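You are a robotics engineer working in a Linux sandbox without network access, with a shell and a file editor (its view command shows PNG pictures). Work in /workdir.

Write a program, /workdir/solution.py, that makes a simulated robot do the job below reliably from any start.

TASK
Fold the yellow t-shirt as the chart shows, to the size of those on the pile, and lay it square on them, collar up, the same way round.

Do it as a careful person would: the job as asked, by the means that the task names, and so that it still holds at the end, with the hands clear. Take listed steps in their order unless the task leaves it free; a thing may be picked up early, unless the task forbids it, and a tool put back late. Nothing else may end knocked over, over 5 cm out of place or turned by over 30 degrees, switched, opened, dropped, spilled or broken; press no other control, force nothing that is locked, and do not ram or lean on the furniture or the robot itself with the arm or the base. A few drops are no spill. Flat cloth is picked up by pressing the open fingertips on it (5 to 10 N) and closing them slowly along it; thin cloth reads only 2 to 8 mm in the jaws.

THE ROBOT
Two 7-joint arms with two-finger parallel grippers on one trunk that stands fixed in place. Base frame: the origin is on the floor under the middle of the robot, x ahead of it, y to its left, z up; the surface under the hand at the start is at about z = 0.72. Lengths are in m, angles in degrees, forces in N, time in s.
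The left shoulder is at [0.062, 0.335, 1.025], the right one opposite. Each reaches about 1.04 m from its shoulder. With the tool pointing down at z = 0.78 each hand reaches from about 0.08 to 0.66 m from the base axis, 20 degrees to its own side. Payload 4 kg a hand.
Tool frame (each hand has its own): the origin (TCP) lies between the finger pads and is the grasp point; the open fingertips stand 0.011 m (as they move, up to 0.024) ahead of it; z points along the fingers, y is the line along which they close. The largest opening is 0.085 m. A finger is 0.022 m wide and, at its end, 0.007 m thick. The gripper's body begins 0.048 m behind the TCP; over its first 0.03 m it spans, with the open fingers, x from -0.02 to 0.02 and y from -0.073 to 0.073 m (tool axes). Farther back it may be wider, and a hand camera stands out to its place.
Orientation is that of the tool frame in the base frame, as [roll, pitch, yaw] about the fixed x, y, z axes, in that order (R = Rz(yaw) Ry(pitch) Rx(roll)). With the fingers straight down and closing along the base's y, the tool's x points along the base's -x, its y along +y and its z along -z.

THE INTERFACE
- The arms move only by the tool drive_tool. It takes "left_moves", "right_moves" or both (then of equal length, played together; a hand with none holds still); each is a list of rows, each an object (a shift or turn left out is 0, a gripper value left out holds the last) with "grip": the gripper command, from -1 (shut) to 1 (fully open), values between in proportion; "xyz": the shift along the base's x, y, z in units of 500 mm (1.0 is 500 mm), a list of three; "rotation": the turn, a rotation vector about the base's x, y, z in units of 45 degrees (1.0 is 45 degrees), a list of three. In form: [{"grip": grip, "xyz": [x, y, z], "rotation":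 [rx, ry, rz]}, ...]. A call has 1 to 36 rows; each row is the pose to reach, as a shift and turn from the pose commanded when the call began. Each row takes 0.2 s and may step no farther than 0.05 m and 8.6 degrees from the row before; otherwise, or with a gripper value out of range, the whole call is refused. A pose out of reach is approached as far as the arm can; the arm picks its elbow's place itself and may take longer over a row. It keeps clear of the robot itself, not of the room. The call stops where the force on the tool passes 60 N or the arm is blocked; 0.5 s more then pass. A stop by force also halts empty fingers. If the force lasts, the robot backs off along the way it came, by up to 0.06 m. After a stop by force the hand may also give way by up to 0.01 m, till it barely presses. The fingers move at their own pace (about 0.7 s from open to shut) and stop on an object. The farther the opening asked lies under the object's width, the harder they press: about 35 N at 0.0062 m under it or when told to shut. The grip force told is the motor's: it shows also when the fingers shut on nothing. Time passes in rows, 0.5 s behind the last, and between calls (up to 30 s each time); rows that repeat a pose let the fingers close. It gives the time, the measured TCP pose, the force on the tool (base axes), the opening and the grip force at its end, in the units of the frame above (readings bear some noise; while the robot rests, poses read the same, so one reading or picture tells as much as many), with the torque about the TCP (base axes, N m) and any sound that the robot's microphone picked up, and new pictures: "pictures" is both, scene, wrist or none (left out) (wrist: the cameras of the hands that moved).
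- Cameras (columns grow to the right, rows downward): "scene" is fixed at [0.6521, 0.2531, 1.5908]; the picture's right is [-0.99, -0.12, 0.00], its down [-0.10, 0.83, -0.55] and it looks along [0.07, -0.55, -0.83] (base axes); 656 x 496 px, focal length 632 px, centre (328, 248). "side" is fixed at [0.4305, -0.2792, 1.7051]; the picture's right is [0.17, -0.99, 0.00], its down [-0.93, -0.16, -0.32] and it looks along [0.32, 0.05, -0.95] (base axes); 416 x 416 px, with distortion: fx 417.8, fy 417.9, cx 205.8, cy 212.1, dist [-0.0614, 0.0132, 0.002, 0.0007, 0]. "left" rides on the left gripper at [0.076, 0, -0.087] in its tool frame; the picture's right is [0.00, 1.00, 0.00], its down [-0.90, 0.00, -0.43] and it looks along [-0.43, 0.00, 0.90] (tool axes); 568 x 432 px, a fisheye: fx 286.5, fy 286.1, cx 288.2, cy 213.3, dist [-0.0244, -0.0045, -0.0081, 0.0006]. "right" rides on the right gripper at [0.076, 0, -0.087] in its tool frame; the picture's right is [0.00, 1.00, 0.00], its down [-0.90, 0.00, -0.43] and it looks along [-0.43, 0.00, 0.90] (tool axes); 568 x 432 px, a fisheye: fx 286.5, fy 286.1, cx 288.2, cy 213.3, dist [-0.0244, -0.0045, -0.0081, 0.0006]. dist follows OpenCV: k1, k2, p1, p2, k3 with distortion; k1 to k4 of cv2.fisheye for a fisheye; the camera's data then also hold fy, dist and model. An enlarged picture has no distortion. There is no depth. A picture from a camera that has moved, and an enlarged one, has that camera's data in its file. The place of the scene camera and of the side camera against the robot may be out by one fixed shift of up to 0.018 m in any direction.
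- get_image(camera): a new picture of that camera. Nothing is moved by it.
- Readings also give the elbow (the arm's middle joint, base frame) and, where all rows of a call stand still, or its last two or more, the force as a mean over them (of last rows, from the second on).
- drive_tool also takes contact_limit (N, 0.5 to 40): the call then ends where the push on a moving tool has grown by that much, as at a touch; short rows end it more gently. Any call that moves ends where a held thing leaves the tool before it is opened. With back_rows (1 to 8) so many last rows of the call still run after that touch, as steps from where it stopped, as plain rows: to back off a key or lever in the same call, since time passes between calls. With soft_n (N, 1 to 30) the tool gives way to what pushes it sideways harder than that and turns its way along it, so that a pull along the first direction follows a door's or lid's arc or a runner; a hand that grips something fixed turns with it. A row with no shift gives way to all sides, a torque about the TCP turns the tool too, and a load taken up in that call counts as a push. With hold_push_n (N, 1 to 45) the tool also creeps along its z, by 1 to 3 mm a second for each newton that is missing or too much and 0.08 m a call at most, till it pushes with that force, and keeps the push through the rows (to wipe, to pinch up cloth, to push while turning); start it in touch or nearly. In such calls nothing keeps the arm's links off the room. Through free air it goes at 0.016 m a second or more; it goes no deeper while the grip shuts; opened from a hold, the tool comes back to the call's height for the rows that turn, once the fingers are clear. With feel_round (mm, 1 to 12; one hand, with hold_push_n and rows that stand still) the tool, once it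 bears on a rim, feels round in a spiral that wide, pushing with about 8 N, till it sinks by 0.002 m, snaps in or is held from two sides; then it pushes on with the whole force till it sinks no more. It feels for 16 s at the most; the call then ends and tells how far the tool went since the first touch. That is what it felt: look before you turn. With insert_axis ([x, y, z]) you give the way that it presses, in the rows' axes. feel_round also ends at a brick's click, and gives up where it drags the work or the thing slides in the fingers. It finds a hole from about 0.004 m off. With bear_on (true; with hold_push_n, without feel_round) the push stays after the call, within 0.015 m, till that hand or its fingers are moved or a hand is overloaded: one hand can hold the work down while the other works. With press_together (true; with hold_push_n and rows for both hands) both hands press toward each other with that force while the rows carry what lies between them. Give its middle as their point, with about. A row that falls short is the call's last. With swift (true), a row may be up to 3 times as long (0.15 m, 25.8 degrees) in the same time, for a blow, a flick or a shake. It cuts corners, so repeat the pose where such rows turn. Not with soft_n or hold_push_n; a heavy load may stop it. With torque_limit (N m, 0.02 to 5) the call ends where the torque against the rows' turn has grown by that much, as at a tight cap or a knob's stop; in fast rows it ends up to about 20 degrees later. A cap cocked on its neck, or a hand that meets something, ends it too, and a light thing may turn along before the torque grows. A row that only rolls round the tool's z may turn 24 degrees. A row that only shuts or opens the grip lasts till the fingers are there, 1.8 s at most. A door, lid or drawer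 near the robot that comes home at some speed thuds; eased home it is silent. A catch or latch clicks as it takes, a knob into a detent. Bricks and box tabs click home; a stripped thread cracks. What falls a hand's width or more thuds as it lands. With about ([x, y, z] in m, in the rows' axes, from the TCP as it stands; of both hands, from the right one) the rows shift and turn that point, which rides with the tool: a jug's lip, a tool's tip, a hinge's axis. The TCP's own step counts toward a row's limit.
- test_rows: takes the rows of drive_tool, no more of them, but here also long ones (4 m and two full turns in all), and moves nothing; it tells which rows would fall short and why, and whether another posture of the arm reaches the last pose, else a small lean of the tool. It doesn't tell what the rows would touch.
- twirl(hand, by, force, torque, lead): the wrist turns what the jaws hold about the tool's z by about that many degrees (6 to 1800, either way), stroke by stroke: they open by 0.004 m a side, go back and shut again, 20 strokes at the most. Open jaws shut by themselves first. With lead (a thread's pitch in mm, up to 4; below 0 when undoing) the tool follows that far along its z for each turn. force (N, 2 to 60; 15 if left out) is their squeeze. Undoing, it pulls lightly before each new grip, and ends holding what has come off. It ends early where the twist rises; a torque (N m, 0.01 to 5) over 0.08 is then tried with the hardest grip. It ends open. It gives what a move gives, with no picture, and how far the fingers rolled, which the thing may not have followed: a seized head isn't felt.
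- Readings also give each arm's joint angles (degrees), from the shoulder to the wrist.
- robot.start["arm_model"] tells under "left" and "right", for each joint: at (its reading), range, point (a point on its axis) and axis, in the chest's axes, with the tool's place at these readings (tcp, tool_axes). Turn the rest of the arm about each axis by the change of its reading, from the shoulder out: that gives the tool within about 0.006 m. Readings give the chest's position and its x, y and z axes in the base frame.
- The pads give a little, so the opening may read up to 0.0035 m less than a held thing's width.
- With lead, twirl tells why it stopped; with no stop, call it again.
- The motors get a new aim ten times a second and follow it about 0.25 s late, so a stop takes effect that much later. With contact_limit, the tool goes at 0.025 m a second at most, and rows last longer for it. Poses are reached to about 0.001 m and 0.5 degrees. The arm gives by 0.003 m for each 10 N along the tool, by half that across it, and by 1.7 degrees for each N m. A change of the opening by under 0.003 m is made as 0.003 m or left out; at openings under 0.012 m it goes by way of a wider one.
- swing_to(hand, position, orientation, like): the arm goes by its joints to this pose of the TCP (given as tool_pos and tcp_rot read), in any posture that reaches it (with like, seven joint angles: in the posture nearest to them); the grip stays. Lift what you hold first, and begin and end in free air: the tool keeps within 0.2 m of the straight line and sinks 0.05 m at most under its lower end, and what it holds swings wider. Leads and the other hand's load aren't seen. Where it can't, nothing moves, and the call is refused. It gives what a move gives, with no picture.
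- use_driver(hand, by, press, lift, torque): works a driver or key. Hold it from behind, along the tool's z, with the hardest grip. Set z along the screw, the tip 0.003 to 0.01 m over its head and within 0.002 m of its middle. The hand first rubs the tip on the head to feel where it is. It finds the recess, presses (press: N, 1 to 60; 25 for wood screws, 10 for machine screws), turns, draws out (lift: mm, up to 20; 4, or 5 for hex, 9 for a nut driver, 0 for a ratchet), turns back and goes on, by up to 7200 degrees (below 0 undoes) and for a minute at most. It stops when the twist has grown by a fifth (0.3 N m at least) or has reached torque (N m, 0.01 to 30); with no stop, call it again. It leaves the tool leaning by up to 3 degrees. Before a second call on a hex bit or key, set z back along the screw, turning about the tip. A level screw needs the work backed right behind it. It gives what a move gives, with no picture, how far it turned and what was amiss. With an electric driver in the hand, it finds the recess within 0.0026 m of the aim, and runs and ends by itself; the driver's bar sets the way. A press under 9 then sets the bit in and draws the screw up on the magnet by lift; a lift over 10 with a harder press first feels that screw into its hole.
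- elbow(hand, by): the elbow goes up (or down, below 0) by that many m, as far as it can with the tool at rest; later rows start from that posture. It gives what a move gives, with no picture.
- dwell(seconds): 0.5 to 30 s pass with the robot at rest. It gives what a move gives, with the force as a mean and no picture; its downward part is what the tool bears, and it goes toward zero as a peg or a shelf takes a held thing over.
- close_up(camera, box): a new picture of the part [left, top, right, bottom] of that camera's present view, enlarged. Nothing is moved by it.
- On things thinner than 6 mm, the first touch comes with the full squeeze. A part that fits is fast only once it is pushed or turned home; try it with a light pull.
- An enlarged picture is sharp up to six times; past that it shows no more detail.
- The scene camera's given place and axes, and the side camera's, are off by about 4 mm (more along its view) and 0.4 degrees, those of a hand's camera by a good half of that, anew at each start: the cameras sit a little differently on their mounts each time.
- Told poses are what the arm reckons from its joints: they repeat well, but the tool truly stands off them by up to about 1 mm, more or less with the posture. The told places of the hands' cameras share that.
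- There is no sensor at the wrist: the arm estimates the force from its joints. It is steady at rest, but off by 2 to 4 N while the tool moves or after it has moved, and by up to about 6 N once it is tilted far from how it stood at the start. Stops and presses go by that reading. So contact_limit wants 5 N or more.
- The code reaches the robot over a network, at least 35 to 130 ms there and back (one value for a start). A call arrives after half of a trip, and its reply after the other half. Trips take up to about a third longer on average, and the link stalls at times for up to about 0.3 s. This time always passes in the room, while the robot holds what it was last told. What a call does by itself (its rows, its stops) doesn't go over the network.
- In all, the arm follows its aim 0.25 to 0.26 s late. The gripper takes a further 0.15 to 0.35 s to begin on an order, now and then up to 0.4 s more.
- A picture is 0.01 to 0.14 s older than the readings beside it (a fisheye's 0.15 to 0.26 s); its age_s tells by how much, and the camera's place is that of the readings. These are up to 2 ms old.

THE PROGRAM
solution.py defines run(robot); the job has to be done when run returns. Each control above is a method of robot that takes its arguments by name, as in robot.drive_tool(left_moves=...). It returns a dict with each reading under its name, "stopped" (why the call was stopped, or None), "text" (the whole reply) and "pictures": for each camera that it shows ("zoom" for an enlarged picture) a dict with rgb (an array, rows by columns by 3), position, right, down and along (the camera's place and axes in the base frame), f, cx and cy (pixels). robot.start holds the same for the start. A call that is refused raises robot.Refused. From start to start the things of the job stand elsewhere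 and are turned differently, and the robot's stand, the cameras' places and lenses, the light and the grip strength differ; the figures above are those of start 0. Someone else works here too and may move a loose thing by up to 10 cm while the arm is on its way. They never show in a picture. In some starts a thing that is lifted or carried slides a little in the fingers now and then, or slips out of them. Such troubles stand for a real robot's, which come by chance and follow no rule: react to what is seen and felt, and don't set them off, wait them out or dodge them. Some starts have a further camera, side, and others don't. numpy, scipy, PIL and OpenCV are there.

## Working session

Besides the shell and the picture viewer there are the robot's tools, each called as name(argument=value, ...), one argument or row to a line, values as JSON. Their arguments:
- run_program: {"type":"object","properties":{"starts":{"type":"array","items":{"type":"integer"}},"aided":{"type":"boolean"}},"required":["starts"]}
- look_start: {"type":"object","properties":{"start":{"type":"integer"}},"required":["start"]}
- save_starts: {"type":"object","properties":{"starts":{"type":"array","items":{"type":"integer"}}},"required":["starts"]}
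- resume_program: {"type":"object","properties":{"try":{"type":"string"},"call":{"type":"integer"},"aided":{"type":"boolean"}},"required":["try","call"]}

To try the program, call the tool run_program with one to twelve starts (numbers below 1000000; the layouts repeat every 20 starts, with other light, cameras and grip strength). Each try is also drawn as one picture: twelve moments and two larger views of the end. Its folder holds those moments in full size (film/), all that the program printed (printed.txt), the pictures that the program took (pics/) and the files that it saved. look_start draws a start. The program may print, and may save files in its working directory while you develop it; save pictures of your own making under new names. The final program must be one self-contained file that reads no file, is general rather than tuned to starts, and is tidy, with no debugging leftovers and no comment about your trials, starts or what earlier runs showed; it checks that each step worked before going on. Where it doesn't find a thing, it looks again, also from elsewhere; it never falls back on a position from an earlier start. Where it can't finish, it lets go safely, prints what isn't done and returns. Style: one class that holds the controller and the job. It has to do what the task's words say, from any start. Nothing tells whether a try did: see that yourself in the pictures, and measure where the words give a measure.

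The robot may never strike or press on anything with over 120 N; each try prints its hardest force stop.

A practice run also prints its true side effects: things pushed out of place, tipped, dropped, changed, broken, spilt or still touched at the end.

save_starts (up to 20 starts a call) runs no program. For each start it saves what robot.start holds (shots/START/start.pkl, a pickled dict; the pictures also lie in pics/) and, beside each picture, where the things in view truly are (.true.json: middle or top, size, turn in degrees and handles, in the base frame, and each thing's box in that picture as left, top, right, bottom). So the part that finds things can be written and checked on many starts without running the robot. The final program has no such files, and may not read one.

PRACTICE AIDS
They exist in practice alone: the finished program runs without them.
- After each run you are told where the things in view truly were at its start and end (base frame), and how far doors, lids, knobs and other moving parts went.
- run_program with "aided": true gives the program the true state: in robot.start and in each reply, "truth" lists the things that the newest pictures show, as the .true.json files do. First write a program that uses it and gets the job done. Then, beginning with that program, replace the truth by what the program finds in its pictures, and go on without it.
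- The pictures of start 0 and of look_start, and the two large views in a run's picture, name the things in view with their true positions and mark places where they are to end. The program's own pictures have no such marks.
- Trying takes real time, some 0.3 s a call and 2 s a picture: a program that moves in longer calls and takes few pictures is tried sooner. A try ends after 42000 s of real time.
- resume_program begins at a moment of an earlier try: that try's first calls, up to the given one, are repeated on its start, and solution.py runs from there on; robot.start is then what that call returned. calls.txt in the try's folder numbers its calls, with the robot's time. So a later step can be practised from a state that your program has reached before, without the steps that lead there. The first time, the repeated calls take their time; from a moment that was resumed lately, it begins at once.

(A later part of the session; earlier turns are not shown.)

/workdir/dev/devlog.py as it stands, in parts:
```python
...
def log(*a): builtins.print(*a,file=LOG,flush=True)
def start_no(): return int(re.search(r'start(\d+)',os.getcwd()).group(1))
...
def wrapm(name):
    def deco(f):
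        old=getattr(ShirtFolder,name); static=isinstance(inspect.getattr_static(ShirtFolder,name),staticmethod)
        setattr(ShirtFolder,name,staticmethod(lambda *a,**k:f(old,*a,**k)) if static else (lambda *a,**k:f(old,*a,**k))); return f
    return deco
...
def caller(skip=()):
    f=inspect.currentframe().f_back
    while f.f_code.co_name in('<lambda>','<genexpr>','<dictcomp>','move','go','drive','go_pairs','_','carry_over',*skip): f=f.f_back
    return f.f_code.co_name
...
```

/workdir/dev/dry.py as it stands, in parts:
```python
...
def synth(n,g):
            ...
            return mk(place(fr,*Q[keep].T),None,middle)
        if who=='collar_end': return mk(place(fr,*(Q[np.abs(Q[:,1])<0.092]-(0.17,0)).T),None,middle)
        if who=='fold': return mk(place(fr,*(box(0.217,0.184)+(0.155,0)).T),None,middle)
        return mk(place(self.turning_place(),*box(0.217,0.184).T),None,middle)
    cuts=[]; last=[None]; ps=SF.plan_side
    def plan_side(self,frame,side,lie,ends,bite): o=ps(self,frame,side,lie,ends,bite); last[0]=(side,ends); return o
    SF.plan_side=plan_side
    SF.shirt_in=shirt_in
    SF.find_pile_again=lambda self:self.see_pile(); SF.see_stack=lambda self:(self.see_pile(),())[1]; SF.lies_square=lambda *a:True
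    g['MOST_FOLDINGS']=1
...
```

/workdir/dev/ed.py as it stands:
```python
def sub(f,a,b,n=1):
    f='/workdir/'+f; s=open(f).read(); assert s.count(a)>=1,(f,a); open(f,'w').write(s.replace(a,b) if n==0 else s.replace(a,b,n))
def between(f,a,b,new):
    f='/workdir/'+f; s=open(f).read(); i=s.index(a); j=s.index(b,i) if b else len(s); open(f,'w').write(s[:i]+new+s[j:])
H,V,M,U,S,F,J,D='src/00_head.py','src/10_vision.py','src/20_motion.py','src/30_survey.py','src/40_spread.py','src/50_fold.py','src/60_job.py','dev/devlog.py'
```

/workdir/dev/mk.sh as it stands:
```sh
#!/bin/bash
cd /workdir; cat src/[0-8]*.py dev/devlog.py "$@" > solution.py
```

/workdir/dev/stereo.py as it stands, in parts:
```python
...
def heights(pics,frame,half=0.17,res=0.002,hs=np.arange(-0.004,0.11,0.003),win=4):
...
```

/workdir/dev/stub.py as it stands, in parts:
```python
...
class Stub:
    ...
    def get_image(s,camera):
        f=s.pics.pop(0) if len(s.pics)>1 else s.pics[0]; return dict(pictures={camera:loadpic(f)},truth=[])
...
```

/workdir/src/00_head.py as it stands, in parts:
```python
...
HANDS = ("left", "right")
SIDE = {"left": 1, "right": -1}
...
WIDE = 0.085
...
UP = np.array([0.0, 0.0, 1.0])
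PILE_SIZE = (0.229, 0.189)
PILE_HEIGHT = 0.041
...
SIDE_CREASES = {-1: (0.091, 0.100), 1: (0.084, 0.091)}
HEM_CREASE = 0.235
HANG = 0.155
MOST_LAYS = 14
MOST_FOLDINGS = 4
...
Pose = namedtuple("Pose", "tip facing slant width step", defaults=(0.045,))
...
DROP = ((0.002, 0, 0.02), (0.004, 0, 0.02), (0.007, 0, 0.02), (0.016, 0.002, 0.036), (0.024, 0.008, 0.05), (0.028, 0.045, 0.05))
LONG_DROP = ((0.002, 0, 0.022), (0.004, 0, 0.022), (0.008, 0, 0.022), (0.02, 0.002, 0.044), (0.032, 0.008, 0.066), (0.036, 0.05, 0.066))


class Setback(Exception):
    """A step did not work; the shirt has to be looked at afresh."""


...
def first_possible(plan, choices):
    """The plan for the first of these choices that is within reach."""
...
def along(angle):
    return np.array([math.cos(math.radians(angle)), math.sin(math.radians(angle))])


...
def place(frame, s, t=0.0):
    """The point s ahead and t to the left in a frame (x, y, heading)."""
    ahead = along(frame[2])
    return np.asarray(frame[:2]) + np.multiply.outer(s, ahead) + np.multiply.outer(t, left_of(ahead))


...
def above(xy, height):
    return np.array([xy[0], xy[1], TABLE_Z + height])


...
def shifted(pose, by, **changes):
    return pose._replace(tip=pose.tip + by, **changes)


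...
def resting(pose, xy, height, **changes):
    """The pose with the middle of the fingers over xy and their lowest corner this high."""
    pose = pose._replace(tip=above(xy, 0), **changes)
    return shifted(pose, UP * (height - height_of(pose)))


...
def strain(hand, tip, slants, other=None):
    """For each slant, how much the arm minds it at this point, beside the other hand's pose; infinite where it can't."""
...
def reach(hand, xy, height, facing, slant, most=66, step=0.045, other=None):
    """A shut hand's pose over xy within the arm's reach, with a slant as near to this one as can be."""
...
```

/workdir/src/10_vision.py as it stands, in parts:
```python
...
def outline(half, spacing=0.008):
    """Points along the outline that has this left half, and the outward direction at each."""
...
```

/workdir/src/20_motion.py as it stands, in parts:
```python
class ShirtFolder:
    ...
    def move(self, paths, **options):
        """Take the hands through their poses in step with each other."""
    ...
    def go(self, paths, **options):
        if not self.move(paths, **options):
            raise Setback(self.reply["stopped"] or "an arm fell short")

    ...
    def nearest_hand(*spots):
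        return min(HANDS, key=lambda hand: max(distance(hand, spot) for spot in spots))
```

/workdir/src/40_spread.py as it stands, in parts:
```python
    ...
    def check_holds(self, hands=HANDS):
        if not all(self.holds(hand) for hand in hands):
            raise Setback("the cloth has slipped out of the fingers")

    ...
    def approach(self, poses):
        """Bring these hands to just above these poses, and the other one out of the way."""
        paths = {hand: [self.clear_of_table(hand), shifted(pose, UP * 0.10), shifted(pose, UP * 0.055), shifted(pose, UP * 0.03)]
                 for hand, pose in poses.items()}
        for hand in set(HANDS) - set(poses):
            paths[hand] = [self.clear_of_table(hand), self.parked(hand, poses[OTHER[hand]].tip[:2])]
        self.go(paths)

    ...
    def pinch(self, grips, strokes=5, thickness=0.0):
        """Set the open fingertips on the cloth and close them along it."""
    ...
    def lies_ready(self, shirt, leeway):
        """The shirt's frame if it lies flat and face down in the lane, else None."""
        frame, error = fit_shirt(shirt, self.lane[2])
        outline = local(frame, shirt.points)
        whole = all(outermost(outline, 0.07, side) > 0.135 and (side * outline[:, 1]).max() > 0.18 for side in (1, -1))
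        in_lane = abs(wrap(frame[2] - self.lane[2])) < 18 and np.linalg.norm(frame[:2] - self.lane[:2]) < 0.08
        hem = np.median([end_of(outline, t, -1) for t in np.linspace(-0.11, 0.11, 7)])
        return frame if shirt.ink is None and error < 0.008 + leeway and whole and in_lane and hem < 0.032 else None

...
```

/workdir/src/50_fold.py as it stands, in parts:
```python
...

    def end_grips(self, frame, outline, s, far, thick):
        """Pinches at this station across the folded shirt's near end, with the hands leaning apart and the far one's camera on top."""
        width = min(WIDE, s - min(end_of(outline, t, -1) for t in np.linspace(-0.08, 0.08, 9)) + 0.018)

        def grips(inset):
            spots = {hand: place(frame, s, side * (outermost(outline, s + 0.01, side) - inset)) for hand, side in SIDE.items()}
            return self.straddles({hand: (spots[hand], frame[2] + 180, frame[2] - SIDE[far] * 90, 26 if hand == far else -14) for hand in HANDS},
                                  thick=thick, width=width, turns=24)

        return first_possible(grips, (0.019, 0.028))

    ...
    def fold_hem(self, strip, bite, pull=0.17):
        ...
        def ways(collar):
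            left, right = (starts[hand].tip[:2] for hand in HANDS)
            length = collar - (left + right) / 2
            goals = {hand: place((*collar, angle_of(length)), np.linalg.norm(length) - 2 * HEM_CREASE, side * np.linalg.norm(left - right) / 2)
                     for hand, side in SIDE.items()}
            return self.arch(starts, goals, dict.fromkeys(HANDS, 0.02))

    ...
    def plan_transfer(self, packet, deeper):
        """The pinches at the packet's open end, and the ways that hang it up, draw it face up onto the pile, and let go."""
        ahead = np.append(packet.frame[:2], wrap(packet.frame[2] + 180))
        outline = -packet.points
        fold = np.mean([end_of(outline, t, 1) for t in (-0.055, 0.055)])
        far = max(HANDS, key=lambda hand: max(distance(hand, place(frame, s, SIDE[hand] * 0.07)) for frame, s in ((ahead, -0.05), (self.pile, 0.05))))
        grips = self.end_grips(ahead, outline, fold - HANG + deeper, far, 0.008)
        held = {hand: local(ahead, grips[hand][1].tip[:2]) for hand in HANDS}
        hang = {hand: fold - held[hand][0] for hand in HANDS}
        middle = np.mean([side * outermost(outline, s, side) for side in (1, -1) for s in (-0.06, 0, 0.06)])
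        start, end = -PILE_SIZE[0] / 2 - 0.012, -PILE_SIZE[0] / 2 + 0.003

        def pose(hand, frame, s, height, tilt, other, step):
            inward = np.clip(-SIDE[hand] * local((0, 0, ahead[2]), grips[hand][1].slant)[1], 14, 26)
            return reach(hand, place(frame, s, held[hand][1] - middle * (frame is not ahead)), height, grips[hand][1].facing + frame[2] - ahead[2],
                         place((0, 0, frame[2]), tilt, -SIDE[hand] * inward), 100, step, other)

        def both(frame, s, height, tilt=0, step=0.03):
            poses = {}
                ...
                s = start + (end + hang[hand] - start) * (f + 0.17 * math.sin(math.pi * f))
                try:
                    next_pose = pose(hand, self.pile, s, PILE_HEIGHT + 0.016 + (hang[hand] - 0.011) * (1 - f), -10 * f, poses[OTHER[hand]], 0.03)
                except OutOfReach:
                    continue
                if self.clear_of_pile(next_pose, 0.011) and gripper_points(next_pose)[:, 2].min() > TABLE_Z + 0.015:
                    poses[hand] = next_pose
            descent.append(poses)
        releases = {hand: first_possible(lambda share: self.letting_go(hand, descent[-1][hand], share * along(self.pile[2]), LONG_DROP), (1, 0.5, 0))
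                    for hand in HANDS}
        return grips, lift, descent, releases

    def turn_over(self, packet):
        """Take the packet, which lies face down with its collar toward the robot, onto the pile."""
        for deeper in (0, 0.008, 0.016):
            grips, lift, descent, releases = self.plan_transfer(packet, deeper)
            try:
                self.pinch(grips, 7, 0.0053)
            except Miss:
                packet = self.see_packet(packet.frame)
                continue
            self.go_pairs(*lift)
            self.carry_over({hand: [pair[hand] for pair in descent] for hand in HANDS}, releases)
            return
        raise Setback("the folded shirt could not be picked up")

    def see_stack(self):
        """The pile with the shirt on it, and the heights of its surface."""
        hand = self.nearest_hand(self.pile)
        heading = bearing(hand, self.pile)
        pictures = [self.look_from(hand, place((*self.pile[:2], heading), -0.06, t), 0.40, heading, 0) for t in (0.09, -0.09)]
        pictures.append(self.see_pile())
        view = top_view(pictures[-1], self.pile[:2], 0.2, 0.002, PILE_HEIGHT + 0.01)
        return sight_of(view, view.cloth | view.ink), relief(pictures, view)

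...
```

View /tmp/a.png

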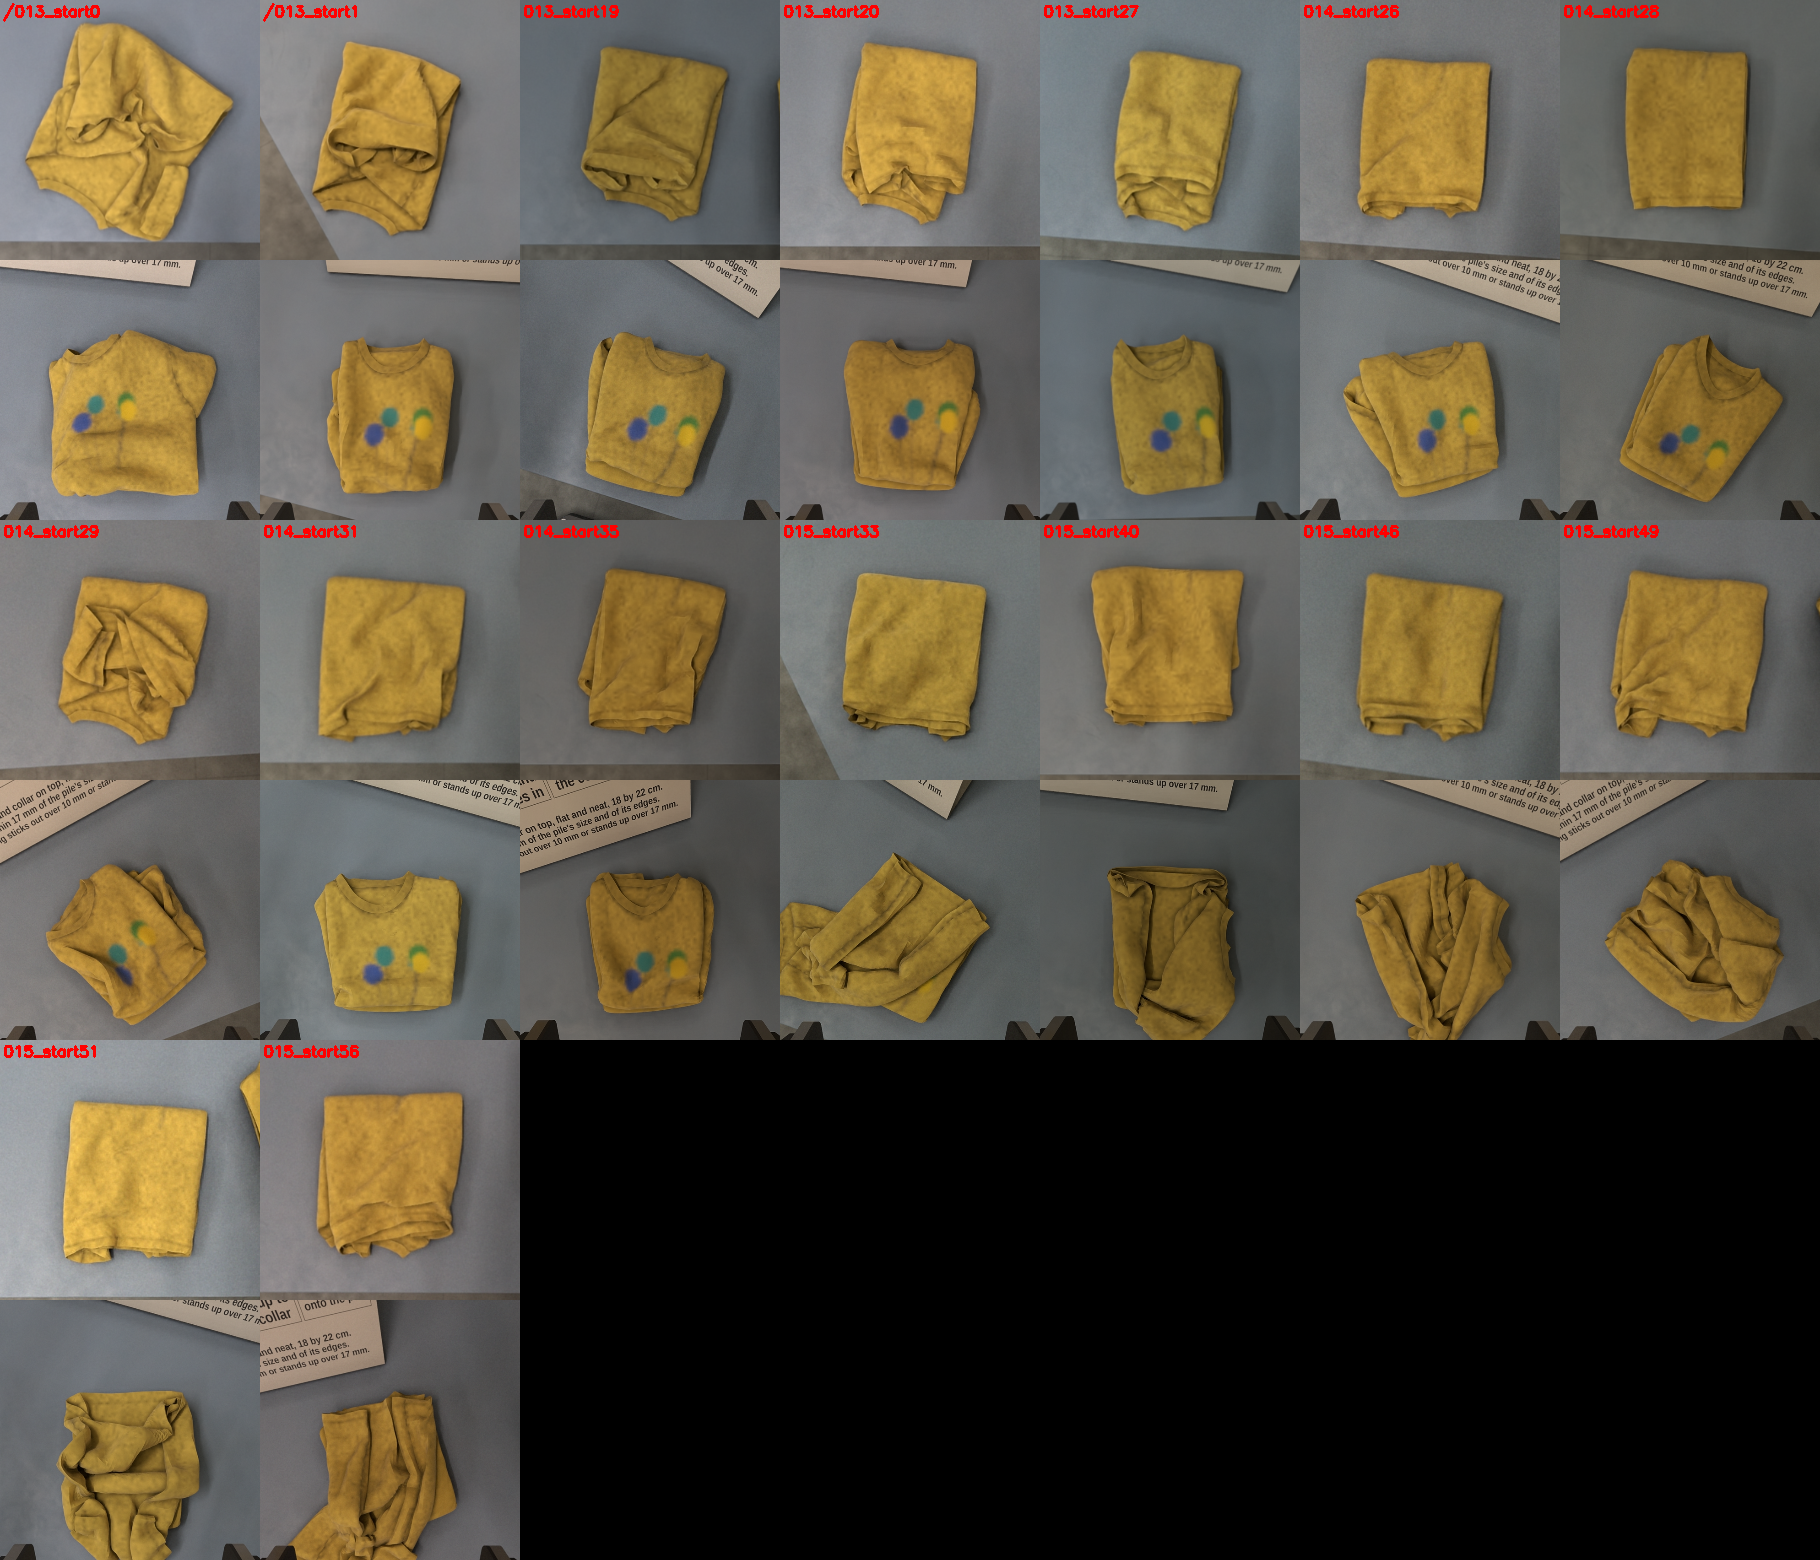

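```bash
cd /workdir; cat dev/stub.py; for n in 25 63 24 21; do echo == $n; grep -E "^(EDGES|GRIPS|STRIP|SETBACK)" runs/016_start$n/log.txt | cut -c1-200 | sed -n '4,16p'; done
```

```text
import sys,os,pickle,numpy as np,math,json,glob,cv2
sys.path.insert(0,'/workdir/dev')
from kin import *
def loadpic(f):
    j=json.load(open(f.replace('.png','.json'))); j['rgb']=cv2.imread(f)[:,:,::-1].copy()
    for k in('position','right','down','along'): j[k]=np.array(j[k])
    return j
class Stub:
    """kinematics by min-norm IK; pictures replayed from a list"""
    class Refused(Exception): pass
    def __init__(s,n,pics):
        s.start=pickle.load(open(f'/workdir/shots/{n%20}/start.pkl','rb')); s.o=dict(s.start); s.pics=list(pics); s.arm={h:Arm(h) for h in('left','right')}
        s.q={h:np.array(s.o[h+'_joint angles']) for h in s.arm}; s.cmd={h:(np.array(s.o[h+'_tool_pos']),Rot.from_euler('xyz',s.o[h+'_tcp_rot'],degrees=True)) for h in s.arm}
        s.emin=9; s.gap=9; s.notes=[]; s.lim=0; s.shut={h:0 for h in s.arm}
    def read(s,h):
        p,R=s.cmd[h]; s.o[h+'_tool_pos']=p.round(4).tolist(); s.o[h+'_tcp_rot']=R.as_euler('xyz',degrees=True).round(2).tolist()
        s.o[h+'_joint angles']=s.q[h].round(1).tolist(); s.o[h+'_elbow']=s.arm[h].fk(s.q[h])[2][3].tolist()
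    def watch(s):
        C={}
        for h in s.arm:
            x,X,P,_=s.arm[h].fk(s.q[h]); t=np.linspace(0,1,8)[:,None]; z=X[:,2]
            pts=[P[1]+(P[3]-P[1])*t,P[3]+(P[5]-P[3])*t,P[5]+(x-z*0.06-P[5])*t,x+z*0.02-z*0.08*t,[x+X@[0.076,0,-0.087]]]
            C[h]=(np.vstack(pts),np.r_[[0.055]*24,np.linspace(0.012,0.045,8),0.025])
            if h=='right': s.emin=min(s.emin,P[3][1],P[5][1])
        g=(np.linalg.norm(C['left'][0][:,None]-C['right'][0],axis=2)-C['left'][1][:,None]-C['right'][1]).min()
        if g<s.gap: s.gap=g; s.gap_at=s.o['clock']
    def drive_tool(s,**a):
        hs=[h for h in s.arm if h+'_moves' in a]; n=len(a[hs[0]+'_moves']); base=dict(s.cmd); assert 1<=n<=36
        for i in range(n):
            for h in hs:
                r=a[h+'_moves'][i]; q=base[h][0]+np.array(r['xyz'])*0.5; Q=Rot.from_rotvec(np.array(r['rotation'])*math.pi/4)*base[h][1]; lp,lr=s.cmd[h]
                k=3 if a.get('swift') else 1
                assert np.linalg.norm(q-lp)<=0.05*k and np.degrees((lr.inv()*Q).magnitude())<=8.6*k,(np.linalg.norm(q-lp),np.degrees((lr.inv()*Q).magnitude())); assert -1<=r['grip']<=1
                s.q[h]=s.arm[h].line(s.q[h],q,Q.as_matrix(),n=1,it=12); s.cmd[h]=(q,Q); x=s.arm[h].fk(s.q[h])[0]
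                if np.linalg.norm(x-q)>0.004: s.notes.append('short %s t=%.0f %s'%(h,s.o['clock'],s.q[h].round()))
                s.o[h+'_grip_width']=max(0.006,(r['grip']+1)*0.0425)
            s.o['clock']+=0.2; s.watch()
        for h in hs: s.read(h)
        s.o['clock']+=0.6; s.o['stopped']=None; return dict(s.o)
    def swing_to(s,hand,position,orientation,like):
        R=Rot.from_euler('xyz',orientation,degrees=True); s.q[hand]=s.arm[hand].line(np.array(like,float),np.array(position),R.as_matrix()); s.cmd[hand]=(np.array(position),R); s.read(hand); s.o['clock']+=3; return dict(s.o)
    def get_image(s,camera):
        f=s.pics.pop(0) if len(s.pics)>1 else s.pics[0]; return dict(pictures={camera:loadpic(f)},truth=[])
    def close_up(s,**k): return dict(pictures={'zoom':loadpic(s.pics[0])},truth=[])
def play(n,pics,fn='run'):
    os.makedirs(f'/tmp/x_start{n}',exist_ok=True); os.chdir(f'/tmp/x_start{n}'); g={}
    exec(compile(open('/workdir/solution.py').read(),'solution.py','exec'),g); r=Stub(n,pics); g[fn](r)
    print(n,'t %.0f emin %.2f gap %.3f at %.0f'%(r.o['clock'],r.emin,r.gap,r.gap_at),r.notes[:2],len(r.notes)); return r
== 25
EDGES -1 ['(153,154,156,158,158,157,159,194,185,177,119)', '(134,149,159,162,165,166,207,215,200,181,89)'] (.025,.138,.324,.205) hem 0.012
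GRIPS r f22 s(60,23)
EDGES -1 ['(151,153,155,156,157,156,159,192,183,174,108)', '(106,109,94,84,84,84,84,84,84,84,79)'] (.059,.102) hem 0.012
GRIPS r f22 s(19,7)
EDGES -1 ['(151,152,154,156,157,155,159,193,183,174,111)', '(95,88,90,88,87,86,85,85,84,84,79)'] () hem 0.008
EDGES 1 ['(149,154,154,156,156,154,154,189,180,172,117)', '(93,90,90,88,88,88,88,88,88,88,83)'] (.035,.156,.364,.177) hem 0.011
GRIPS r f22 s(35,14) l f-2 s(50,-1)
EDGES 1 ['(93,96,98,100,100,100,98,97,96,94,93)', '(93,90,89,87,86,87,87,87,87,88,82)'] () hem 0.008
STRIP (.823,-.211,22.033) (.423,.186) over (3,14,11,2)
GRIPS l f-68 s(14,-22) r f-68 s(-1,15)
GRIPS l f-77 s(11,-24) r f-77 s(2,15)
== 63
EDGES -1 ['(153,156,156,155,155,155,176,203,217,163,108)', '(140,153,159,161,163,164,170,196,198,190,90)'] (.028,.146,.366,.195) hem 0.017
GRIPS r f-4 s(66,-5)
EDGES -1 ['(152,155,155,154,154,154,176,203,217,159,106)', '(57,153,149,135,110,89,87,82,82,80,78)'] (.054,.152) hem 0.020
GRIPS r f12 s(20,4)
EDGES -1 ['(154,157,157,156,156,156,176,205,219,161,106)', '(57,101,99,88,87,87,85,81,80,79,76)'] () hem 0.017
EDGES 1 ['(153,157,156,153,152,151,151,197,207,169,113)', '(33,102,101,92,91,92,91,87,88,87,87)'] (.034,.156,.358,.214) hem 0.022
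GRIPS r f13 s(47,11)
EDGES 1 ['(38,153,137,122,105,90,89,88,89,88,80)', '(50,104,101,94,93,94,92,90,89,89,87)'] (.053,.150) hem 0.026
GRIPS r f13 s(19,5)
EDGES 1 ['(71,89,95,93,90,92,90,89,90,89,81)', '(60,101,99,93,93,93,93,90,89,89,89)'] () hem 0.022
STRIP (.863,-.274,12.672) (.412,.183) over (5,10,12,4)
GRIPS l f-77 s(10,-26) r f-77 s(1,15)
GRIPS l f-76 s(13,-26) r f-76 s(2,15)
== 24
EDGES -1 ['(145,149,154,155,158,160,160,188,192,199,143)', '(155,155,154,155,156,159,179,223,219,171,91)'] (.029,.155,.322,.233) hem 0.017
GRIPS r f11 s(51,10)
EDGES -1 ['(145,148,154,155,157,159,159,188,191,197,137)', '(133,132,127,120,116,109,105,102,102,97,81)'] (.029,.134) hem 0.018
GRIPS r f19 s(19,7)
EDGES -1 ['(145,148,154,155,157,159,159,188,191,197,137)', '(100,102,103,108,111,108,105,103,103,97,81)'] () hem 0.017
EDGES 1 ['(143,150,154,154,156,156,155,179,183,191,135)', '(96,100,103,109,112,111,109,109,109,103,88)'] (.042,.150,.379,.191) hem 0.017
GRIPS r f21 s(34,13)
EDGES 1 ['(66,129,123,116,108,99,94,92,91,89,84)', '(93,99,103,109,112,110,109,108,109,103,88)'] (.051,.129) hem 0.022
GRIPS r f21 s(19,7)
EDGES 1 ['(71,97,101,104,103,99,95,92,91,89,84)', '(92,98,102,108,112,110,109,108,109,103,88)'] () hem 0.021
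STRIP (.818,-.258,19.130) (.417,.203) over (9,6,12,6)
GRIPS l f-71 s(12,-23) r f-71 s(-1,14)
GRIPS l f-80 s(10,-25) r f-80 s(3,15)
== 21
EDGES -1 ['(145,153,153,156,158,158,158,194,192,192,150)', '(143,153,154,155,156,158,160,205,205,177,91)'] (.036,.152,.346,.202) hem 0.021
GRIPS r f19 s(55,19)
EDGES -1 ['(141,153,153,156,158,158,159,194,192,189,146)', '(101,140,121,99,91,89,89,86,86,87,83)'] (.050,.140) hem 0.023
GRIPS r f19 s(19,7)
EDGES -1 ['(145,153,152,155,157,157,158,193,191,189,146)', '(82,86,93,94,94,92,91,88,88,89,85)'] () hem 0.020
EDGES 1 ['(8,154,153,155,157,158,158,194,191,191,154)', '(70,85,91,93,93,91,91,88,88,89,86)'] (.048,.154,.390,.188) hem 0.026
GRIPS r f20 s(34,12)
EDGES 1 ['(-22,153,148,137,121,104,101,96,95,93,91)', '(77,85,91,93,93,91,91,89,88,89,87)'] (.064,.153) hem 0.027
GRIPS r f20 s(19,7)
EDGES 1 ['(-22,96,103,108,107,105,101,96,95,93,92)', '(77,84,90,93,93,91,91,88,87,88,87)'] () hem 0.027
STRIP (.804,-.256,18.327) (.412,.190) over (2,5,13,7)
GRIPS l f-72 s(12,-23) r f-72 s(-0,15)
GRIPS l f-82 s(9,-25) r f-82 s(4,15)
```

```bash
cd /workdir; PYTHONPATH=dev python3 - <<'E'
from ed import *
sub(H,"HEM_CREASE = 0.235\nHANG = 0.155\n","HEM_CREASE = 0.245\nHANG = 0.15\nCLAMP_INSET = 0.033\nTAUTEN = 0.004\n")
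between(H,"LONG_DROP =","\n\nclass Setback","LONG_STROKE = ((0.002, 0, 0.028), (0.004, 0.002, 0.028), (0.007, 0.004, 0.028), (0.024, 0.005, 0.028), (0.042, 0.005, 0.028), (0.06, 0.005, 0.028), (0.064, 0.05, 0.028))\n")
sub(S,"(side * outline[:, 1]).max() > 0.18","(side * outline[:, 1]).max() > 0.168")
sub(F,"def end_grips(self, frame, outline, s, far, thick):","def end_grips(self, frame, outline, s, far, thick, insets=(0.019, 0.028)):")
sub(F,"first_possible(grips, (0.019, 0.028))","first_possible(grips, insets)")
sub(F,"dict.fromkeys(HANDS, 0.02))","dict.fromkeys(HANDS, 0.03))")
sub(F,"self.end_grips(ahead, outline, fold - HANG + deeper, far, 0.008)","self.end_grips(ahead, outline, fold - HANG + deeper, far, 0.008, (CLAMP_INSET, 0.026, 0.019))")
sub(F,"start, end = -PILE_SIZE[0] / 2 - 0.012, -PILE_SIZE[0] / 2 + 0.003","start, end = -PILE_SIZE[0] / 2 - 0.02, -PILE_SIZE[0] / 2 - 0.005")
sub(F,"place(frame, s, held[hand][1] - middle * (frame is not ahead))","place(frame, s, held[hand][1] + SIDE[hand] * TAUTEN - middle * (frame is not ahead))")
sub(F,"share * along(self.pile[2]), LONG_DROP), (1, 0.5, 0))","share * along(self.pile[2] + SIDE[hand] * 6), LONG_STROKE), (1, 0.7, 0.4, 0))")
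sub(F,"self.pinch(grips, 7, 0.0053)","self.pinch(grips, 7, 0.0044)")
sub(F,"    def see_stack(self):",'''    def smooth(self, t, heights):
        """Draw the open fingertips lightly along the shirt on the pile, from its chest out over its collar."""
        hand = self.nearest_hand(self.pile)
        slants = np.outer(np.arange(14, 61, 2), along(self.pile[2]))
        costs = strain(hand, above(place(self.pile, 0.125, t), PILE_HEIGHT + heights[1]), slants) + np.linalg.norm(slants, axis=1)
        pose = Pose(None, self.pile[2], slants[np.argmin(costs)], WIDE, 0.022)
        start, middle, end = (resting(pose, place(self.pile, s, t), PILE_HEIGHT + height) for s, height in zip((-0.005, 0.06, 0.125), (*heights, heights[1])))
        self.approach({hand: start})
        self.go({hand: [start, middle, end, shifted(end, UP * 0.045, step=0.045)]})

    def see_stack(self):''')
E
cat > dev/e12.py <<'E'

def carry_over(d,paths,releases):
    d.go(paths); d.check_holds(paths)
    if caller()!='fold_side':
        for c in (*paths,'scene'): d.robot.get_image(camera=c)
    d.go(releases)
ShirtFolder.carry_over=carry_over
@wrapm('straddles')
def _(old,d,w,**k):
    g=old(d,w,**k)
    if caller()=='plan_side' and len(w)==2: log('TWO',*['%s %.0f'%(h[0],np.linalg.norm(g[h][0].slant)) for h in w])
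    return g
def nudge(d,by):
    hand=d.nearest_hand(d.pile); facing=d.pile[2]; xy=place(d.pile,-0.01)
    lean=np.linalg.norm(reach(hand,place(d.pile,0.02),0.05,facing,np.zeros(2)).slant)
    start=Pose(above(xy,PILE_HEIGHT+0.03),facing,along(facing)*lean,WIDE); d.approach({hand:start})
    d.move({hand:[resting(start,xy,PILE_HEIGHT+0.012)]},contact_limit=5)
    a=d.aim[hand]; d.move({hand:[shifted(a,np.append(place((0,0,facing),*by),0),step=0.008)]}); d.move({hand:[shifted(d.aim[hand],UP*0.04,step=0.025)]})
def lies_square(d,*a):
    d.robot.get_image(camera='scene')
    d.smooth(0,(0.024,0.018)); d.see_stack(); d.robot.get_image(camera='scene')
    for t in(0.024,-0.024): d.smooth(t,(0.024,0.015))
    d.see_stack(); d.robot.get_image(camera='scene')
    nudge(d,(0.0,0.015) if start_no()%2 else (0.015,0)); d.see_stack(); d.robot.get_image(camera='scene')
    return True
ShirtFolder.lies_square=lies_square
def setup(robot):
    global CLAMP_INSET,TAUTEN
    CAP[0]=92*60; n=start_no()
    if n in(44,55): TAUTEN=0
    if n in(53,48): CLAMP_INSET=0.019
E
dev/mk.sh dev/e12.py; ls /tmp/items.pkl; sed -i "s/SF.lies_square=lambda \*a:True/SF.lies_square=SF.lies_square if os.environ.get('SQ') else lambda *a:True/" dev/dry.py; nproc
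for k in "0 1 2 3 4" "5 6 7 8 9" "10 11 12 13 14" "15 16 17 18 19"; do python3 dev/dry.py $k > /tmp/dry_${k%% *}.txt 2>&1 & done; wait; cat /tmp/dry_{0,5,10,15}.txt; for n in $(seq 0 19); do echo $n $(grep -h TWO /tmp/x_start$n/log.txt | tr '\n' ';'); done
```

```text
/tmp/items.pkl
2
0 t 158 emin -0.60 gap -0.012 at 87 [] 0 [] [' (.535,.000,.000) (.132,.171,.182,.041,.124) SHIRT (']
1 t 182 emin -0.75 gap 0.040 at 163 [] 0 [] [' (.595,-.315,16.000) (.061,.076,.025,.025,.101) SHIR']
2 t 150 emin -0.39 gap 0.021 at 70 [] 0 [] [' (.545,.290,.000) (.021,.049,.088,.015,.015) SHIRT (']
3 t 182 emin -0.79 gap 0.049 at 163 [] 0 [] [' (.640,-.335,12.000) (-.013,.005,-.016,-.014,.057) S']
4 t 182 emin -0.80 gap 0.040 at 163 [] 0 [] [' (.600,-.305,16.000) (.061,.076,.030,.024,.155) SHIR']
5 t 172 emin -0.69 gap 0.040 at 154 [] 0 [] [' (.620,-.290,20.000) (.045,.082,.027,.025,.027) SHIR']
6 t 153 emin -0.48 gap 0.010 at 82 [] 0 [] [' (.550,.075,8.000) (.066,.106,.116,.043,.078) SHIRT ']
7 t 153 emin -0.50 gap -0.004 at 85 [] 0 [] [' (.550,.075,8.000) (.066,.106,.116,.044,.082) SHIRT ']
8 t 152 emin -0.48 gap -0.004 at 84 [] 0 [] [' (.540,.095,4.000) (.085,.123,.138,.041,.060) SHIRT ']
9 t 177 emin -0.31 gap 0.019 at 80 [] 0 [] [' (.525,.385,.000) (-.011,.012,.017,-.008,-.010) SHIR']
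10 t 150 emin -0.48 gap -0.003 at 84 [] 0 [] [' (.535,.165,4.000) (.064,.099,.122,.038,.059) SHIRT ']
11 t 154 emin -0.37 gap -0.003 at 88 [] 0 [] [' (.510,.275,.000) (.059,.086,.119,.025,.037) SHIRT (']
12 t 149 emin -0.36 gap -0.005 at 84 [] 0 [] [' (.555,.200,.000) (.051,.083,.112,.025,.029) SHIRT (']
13 t 171 emin -0.73 gap 0.040 at 152 [] 0 [] [' (.605,-.305,20.000) (.061,.093,.025,.023,.056) SHIR']
14 t 167 emin -0.35 gap -0.007 at 82 [] 0 [] [' (.485,.400,.000) (.014,.034,.023,.003,.005) SHIRT (']
15 t 167 emin -0.39 gap 0.003 at 81 [] 0 [] [' (.495,.390,.000) (.011,.033,.027,.012,.015) SHIRT (']
16 t 165 emin -0.32 gap 0.050 at 149 [] 0 [] [' (.480,.435,.000) (-.003,.016,-.006,-.003,-.005) SHI']
17 t 187 emin -0.69 gap 0.040 at 169 [] 0 [] [' (.640,-.265,16.000) (.026,.057,.035,.027,.059) SHIR']
18 t 149 emin -0.38 gap 0.011 at 84 [] 0 [] [' (.520,.265,.000) (.055,.083,.122,.038,.026) SHIRT (']
19 t 152 emin -0.38 gap 0.001 at 84 [] 0 [] [' (.515,.260,.000) (.061,.090,.129,.026,.051) SHIRT (']
0 TWO l 36 r 26;TWO r 58 l 62;TWO l 64 r 66;TWO r 24 l 28;
1 TWO l 66 r 36;TWO r 24 l 58;TWO l 66 r 36;TWO r 30 l 64;
2 TWO l 20 r 48;TWO r 40 l 32;TWO r 54 l 30;
3 TWO l 66 r 46;TWO r 20 l 66;TWO l 64 r 46;TWO r 20 l 66;
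4 TWO l 66 r 38;TWO r 24 l 58;TWO l 66 r 38;TWO r 32 l 62;
5 TWO l 66 r 38;TWO r 20 l 52;
6 TWO l 36 r 40;TWO r 56 l 60;TWO r 22 l 26;
7 TWO l 36 r 40;TWO r 56 l 60;TWO r 22 l 26;
8 TWO l 34 r 36;TWO r 54 l 58;TWO r 32 l 22;
9 TWO r 50 l 24;TWO r 66 l 30;
10 TWO l 34 r 42;TWO r 38 l 48;TWO r 46 l 20;
11 TWO l 20 r 42;TWO r 30 l 28;TWO r 54 l 22;
12 TWO l 20 r 44;TWO r 24 l 38;TWO r 44 l 30;
13 TWO l 66 r 34;TWO r 20 l 50;
14 TWO l 16 r 48;TWO r 50 l 16;TWO r 66 l 24;
15 TWO r 50 l 18;TWO r 66 l 26;TWO r 66 l 24;
16 TWO r 20 l 44;
17 TWO l 58 r 50;TWO r 20 l 56;TWO l 58 r 50;TWO r 20 l 60;
18 TWO l 20 r 40;TWO r 30 l 30;TWO r 52 l 24;
19 TWO l 28 r 46;TWO r 30 l 30;TWO r 48 l 22;
```

```bash
cd /workdir; for f in runs/01[3456]_*/log.txt; do awk -v f=$f '/^EDGES/{e=1} /^STRIP/{e=0} e&&/^GRIPS/{g=$0} e&&/^ pinch/{ if (g ~ /s\(([5-9][0-9])/) { s=$0; gsub(/J\([^)]*\)/,"",s); print substr(f,6,11),g,"|",s}}' $f; done | cut -c1-220
```

```text
014_start23 GRIPS l f-51 s(42,-51) r f5 s(58,5) |  pinch 10r 54s t=139 L(.678,-.456,.733) F(-1,-1,1) w1.7  R(1.008,-.420,.732) F(0,-3,5) w3.5 
014_start23 GRIPS r f20 s(30,11) l f12 s(64,14) |  pinch 10r 63s t=173 R(.881,-.051,.728) F(-1,-1,5) w2.0  L(.595,-.214,.729) F(1,-1,0) w0.0 
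014_start23 GRIPS r f20 s(28,10) l f12 s(64,14) |  pinch 10r 50s t=187 R(.866,-.059,.727) F(-0,-1,2) w2.9  L(.597,-.223,.733) F(1,1,4) w2.3 
014_start29 GRIPS l f19 s(17,6) r f3 s(52,2) |  pinch 10r 88s t=119 L(.821,.208,.725) F(1,0,4) w2.0  R(.533,.245,.729) F(-4,-2,4) w1.6 
015_start33 GRIPS r f15 s(60,16) |  pinch 10r 56s t=111 R(1.013,-.315,.731) F(1,0,5) w3.5 
015_start43 GRIPS r f13 s(35,8) l f13 s(64,15) |  pinch 10r 77s t=152 R(.912,-.087,.729) F(1,2,3) w3.6  L(.611,-.200,.730) F(-6,3,2) w0.0 
015_start43 GRIPS r f13 s(35,8) l f13 s(62,15) |  pinch 10r 82s t=166 R(.909,-.101,.729) F(0,4,4) w3.6  L(.615,-.207,.732) F(-3,1,4) w0.0 
015_start43 GRIPS r f13 s(31,7) l f13 s(62,15) |  pinch 10r 69s t=181 R(.901,-.116,.728) F(2,1,3) w4.3  L(.618,-.215,.732) F(-3,2,3) w0.0 
015_start43 GRIPS r f13 s(25,6) l f13 s(60,14) |  pinch 10r 67s t=196 R(.864,-.120,.728) F(1,2,4) w4.3  L(.620,-.221,.731) F(-3,1,5) w2.0 
015_start49 GRIPS l f5 s(26,2) r f5 s(52,5) |  pinch 10r 41s t=130 L(.867,.194,.727) F(-0,-0,3) w2.0  R(.544,.247,.730) F(0,-0,3) w2.8 
015_start49 GRIPS r f38 s(52,40) l f6 s(22,2) |  pinch 10r 98s t=150 R(.537,.512,.732) F(1,-0,2) w1.5  L(.826,.575,.726) F(-2,0,4) w2.8 
015_start51 GRIPS r f20 s(51,19) l f4 s(22,2) |  pinch 10r 56s t=119 R(.538,.399,.732) F(-0,0,6) w2.5  L(.865,.439,.726) F(-0,-1,4) w2.9 
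016_start21 GRIPS r f19 s(55,19) |  pinch 10r 68s t=106 R(.979,-.396,.733) F(-1,-3,7) w3.7 
016_start22 GRIPS l f10 s(39,7) r f2 s(54,1) |  pinch 10r 63s t=96 L(.895,.099,.729) F(0,-1,1) w1.9  R(.576,.159,.729) F(-1,-1,5) w2.9 
016_start24 GRIPS r f11 s(51,10) |  pinch 10r 54s t=108 R(.978,-.428,.731) F(-2,1,3) w2.7 
016_start25 GRIPS r f22 s(60,23) |  pinch 10r 71s t=104 R(.993,-.351,.732) F(1,1,7) w2.3 
016_start25 GRIPS r f22 s(35,14) l f-2 s(50,-1) |  pinch 10r 57s t=134 R(.896,-.013,.729) F(-0,2,5) w2.1  L(.603,-.158,.731) F(-2,-0,6) w2.8 
016_start34 GRIPS l f3 s(16,1) r f3 s(50,3) |  pinch 10r 72s t=106 L(.831,.236,.725) F(-0,1,3) w2.4  R(.517,.271,.731) F(-1,-0,5) w2.7 
016_start63 GRIPS r f-4 s(66,-5) |  pinch 10r 69s t=110 R(1.038,-.424,.732) F(1,-1,2) w2.4 
```

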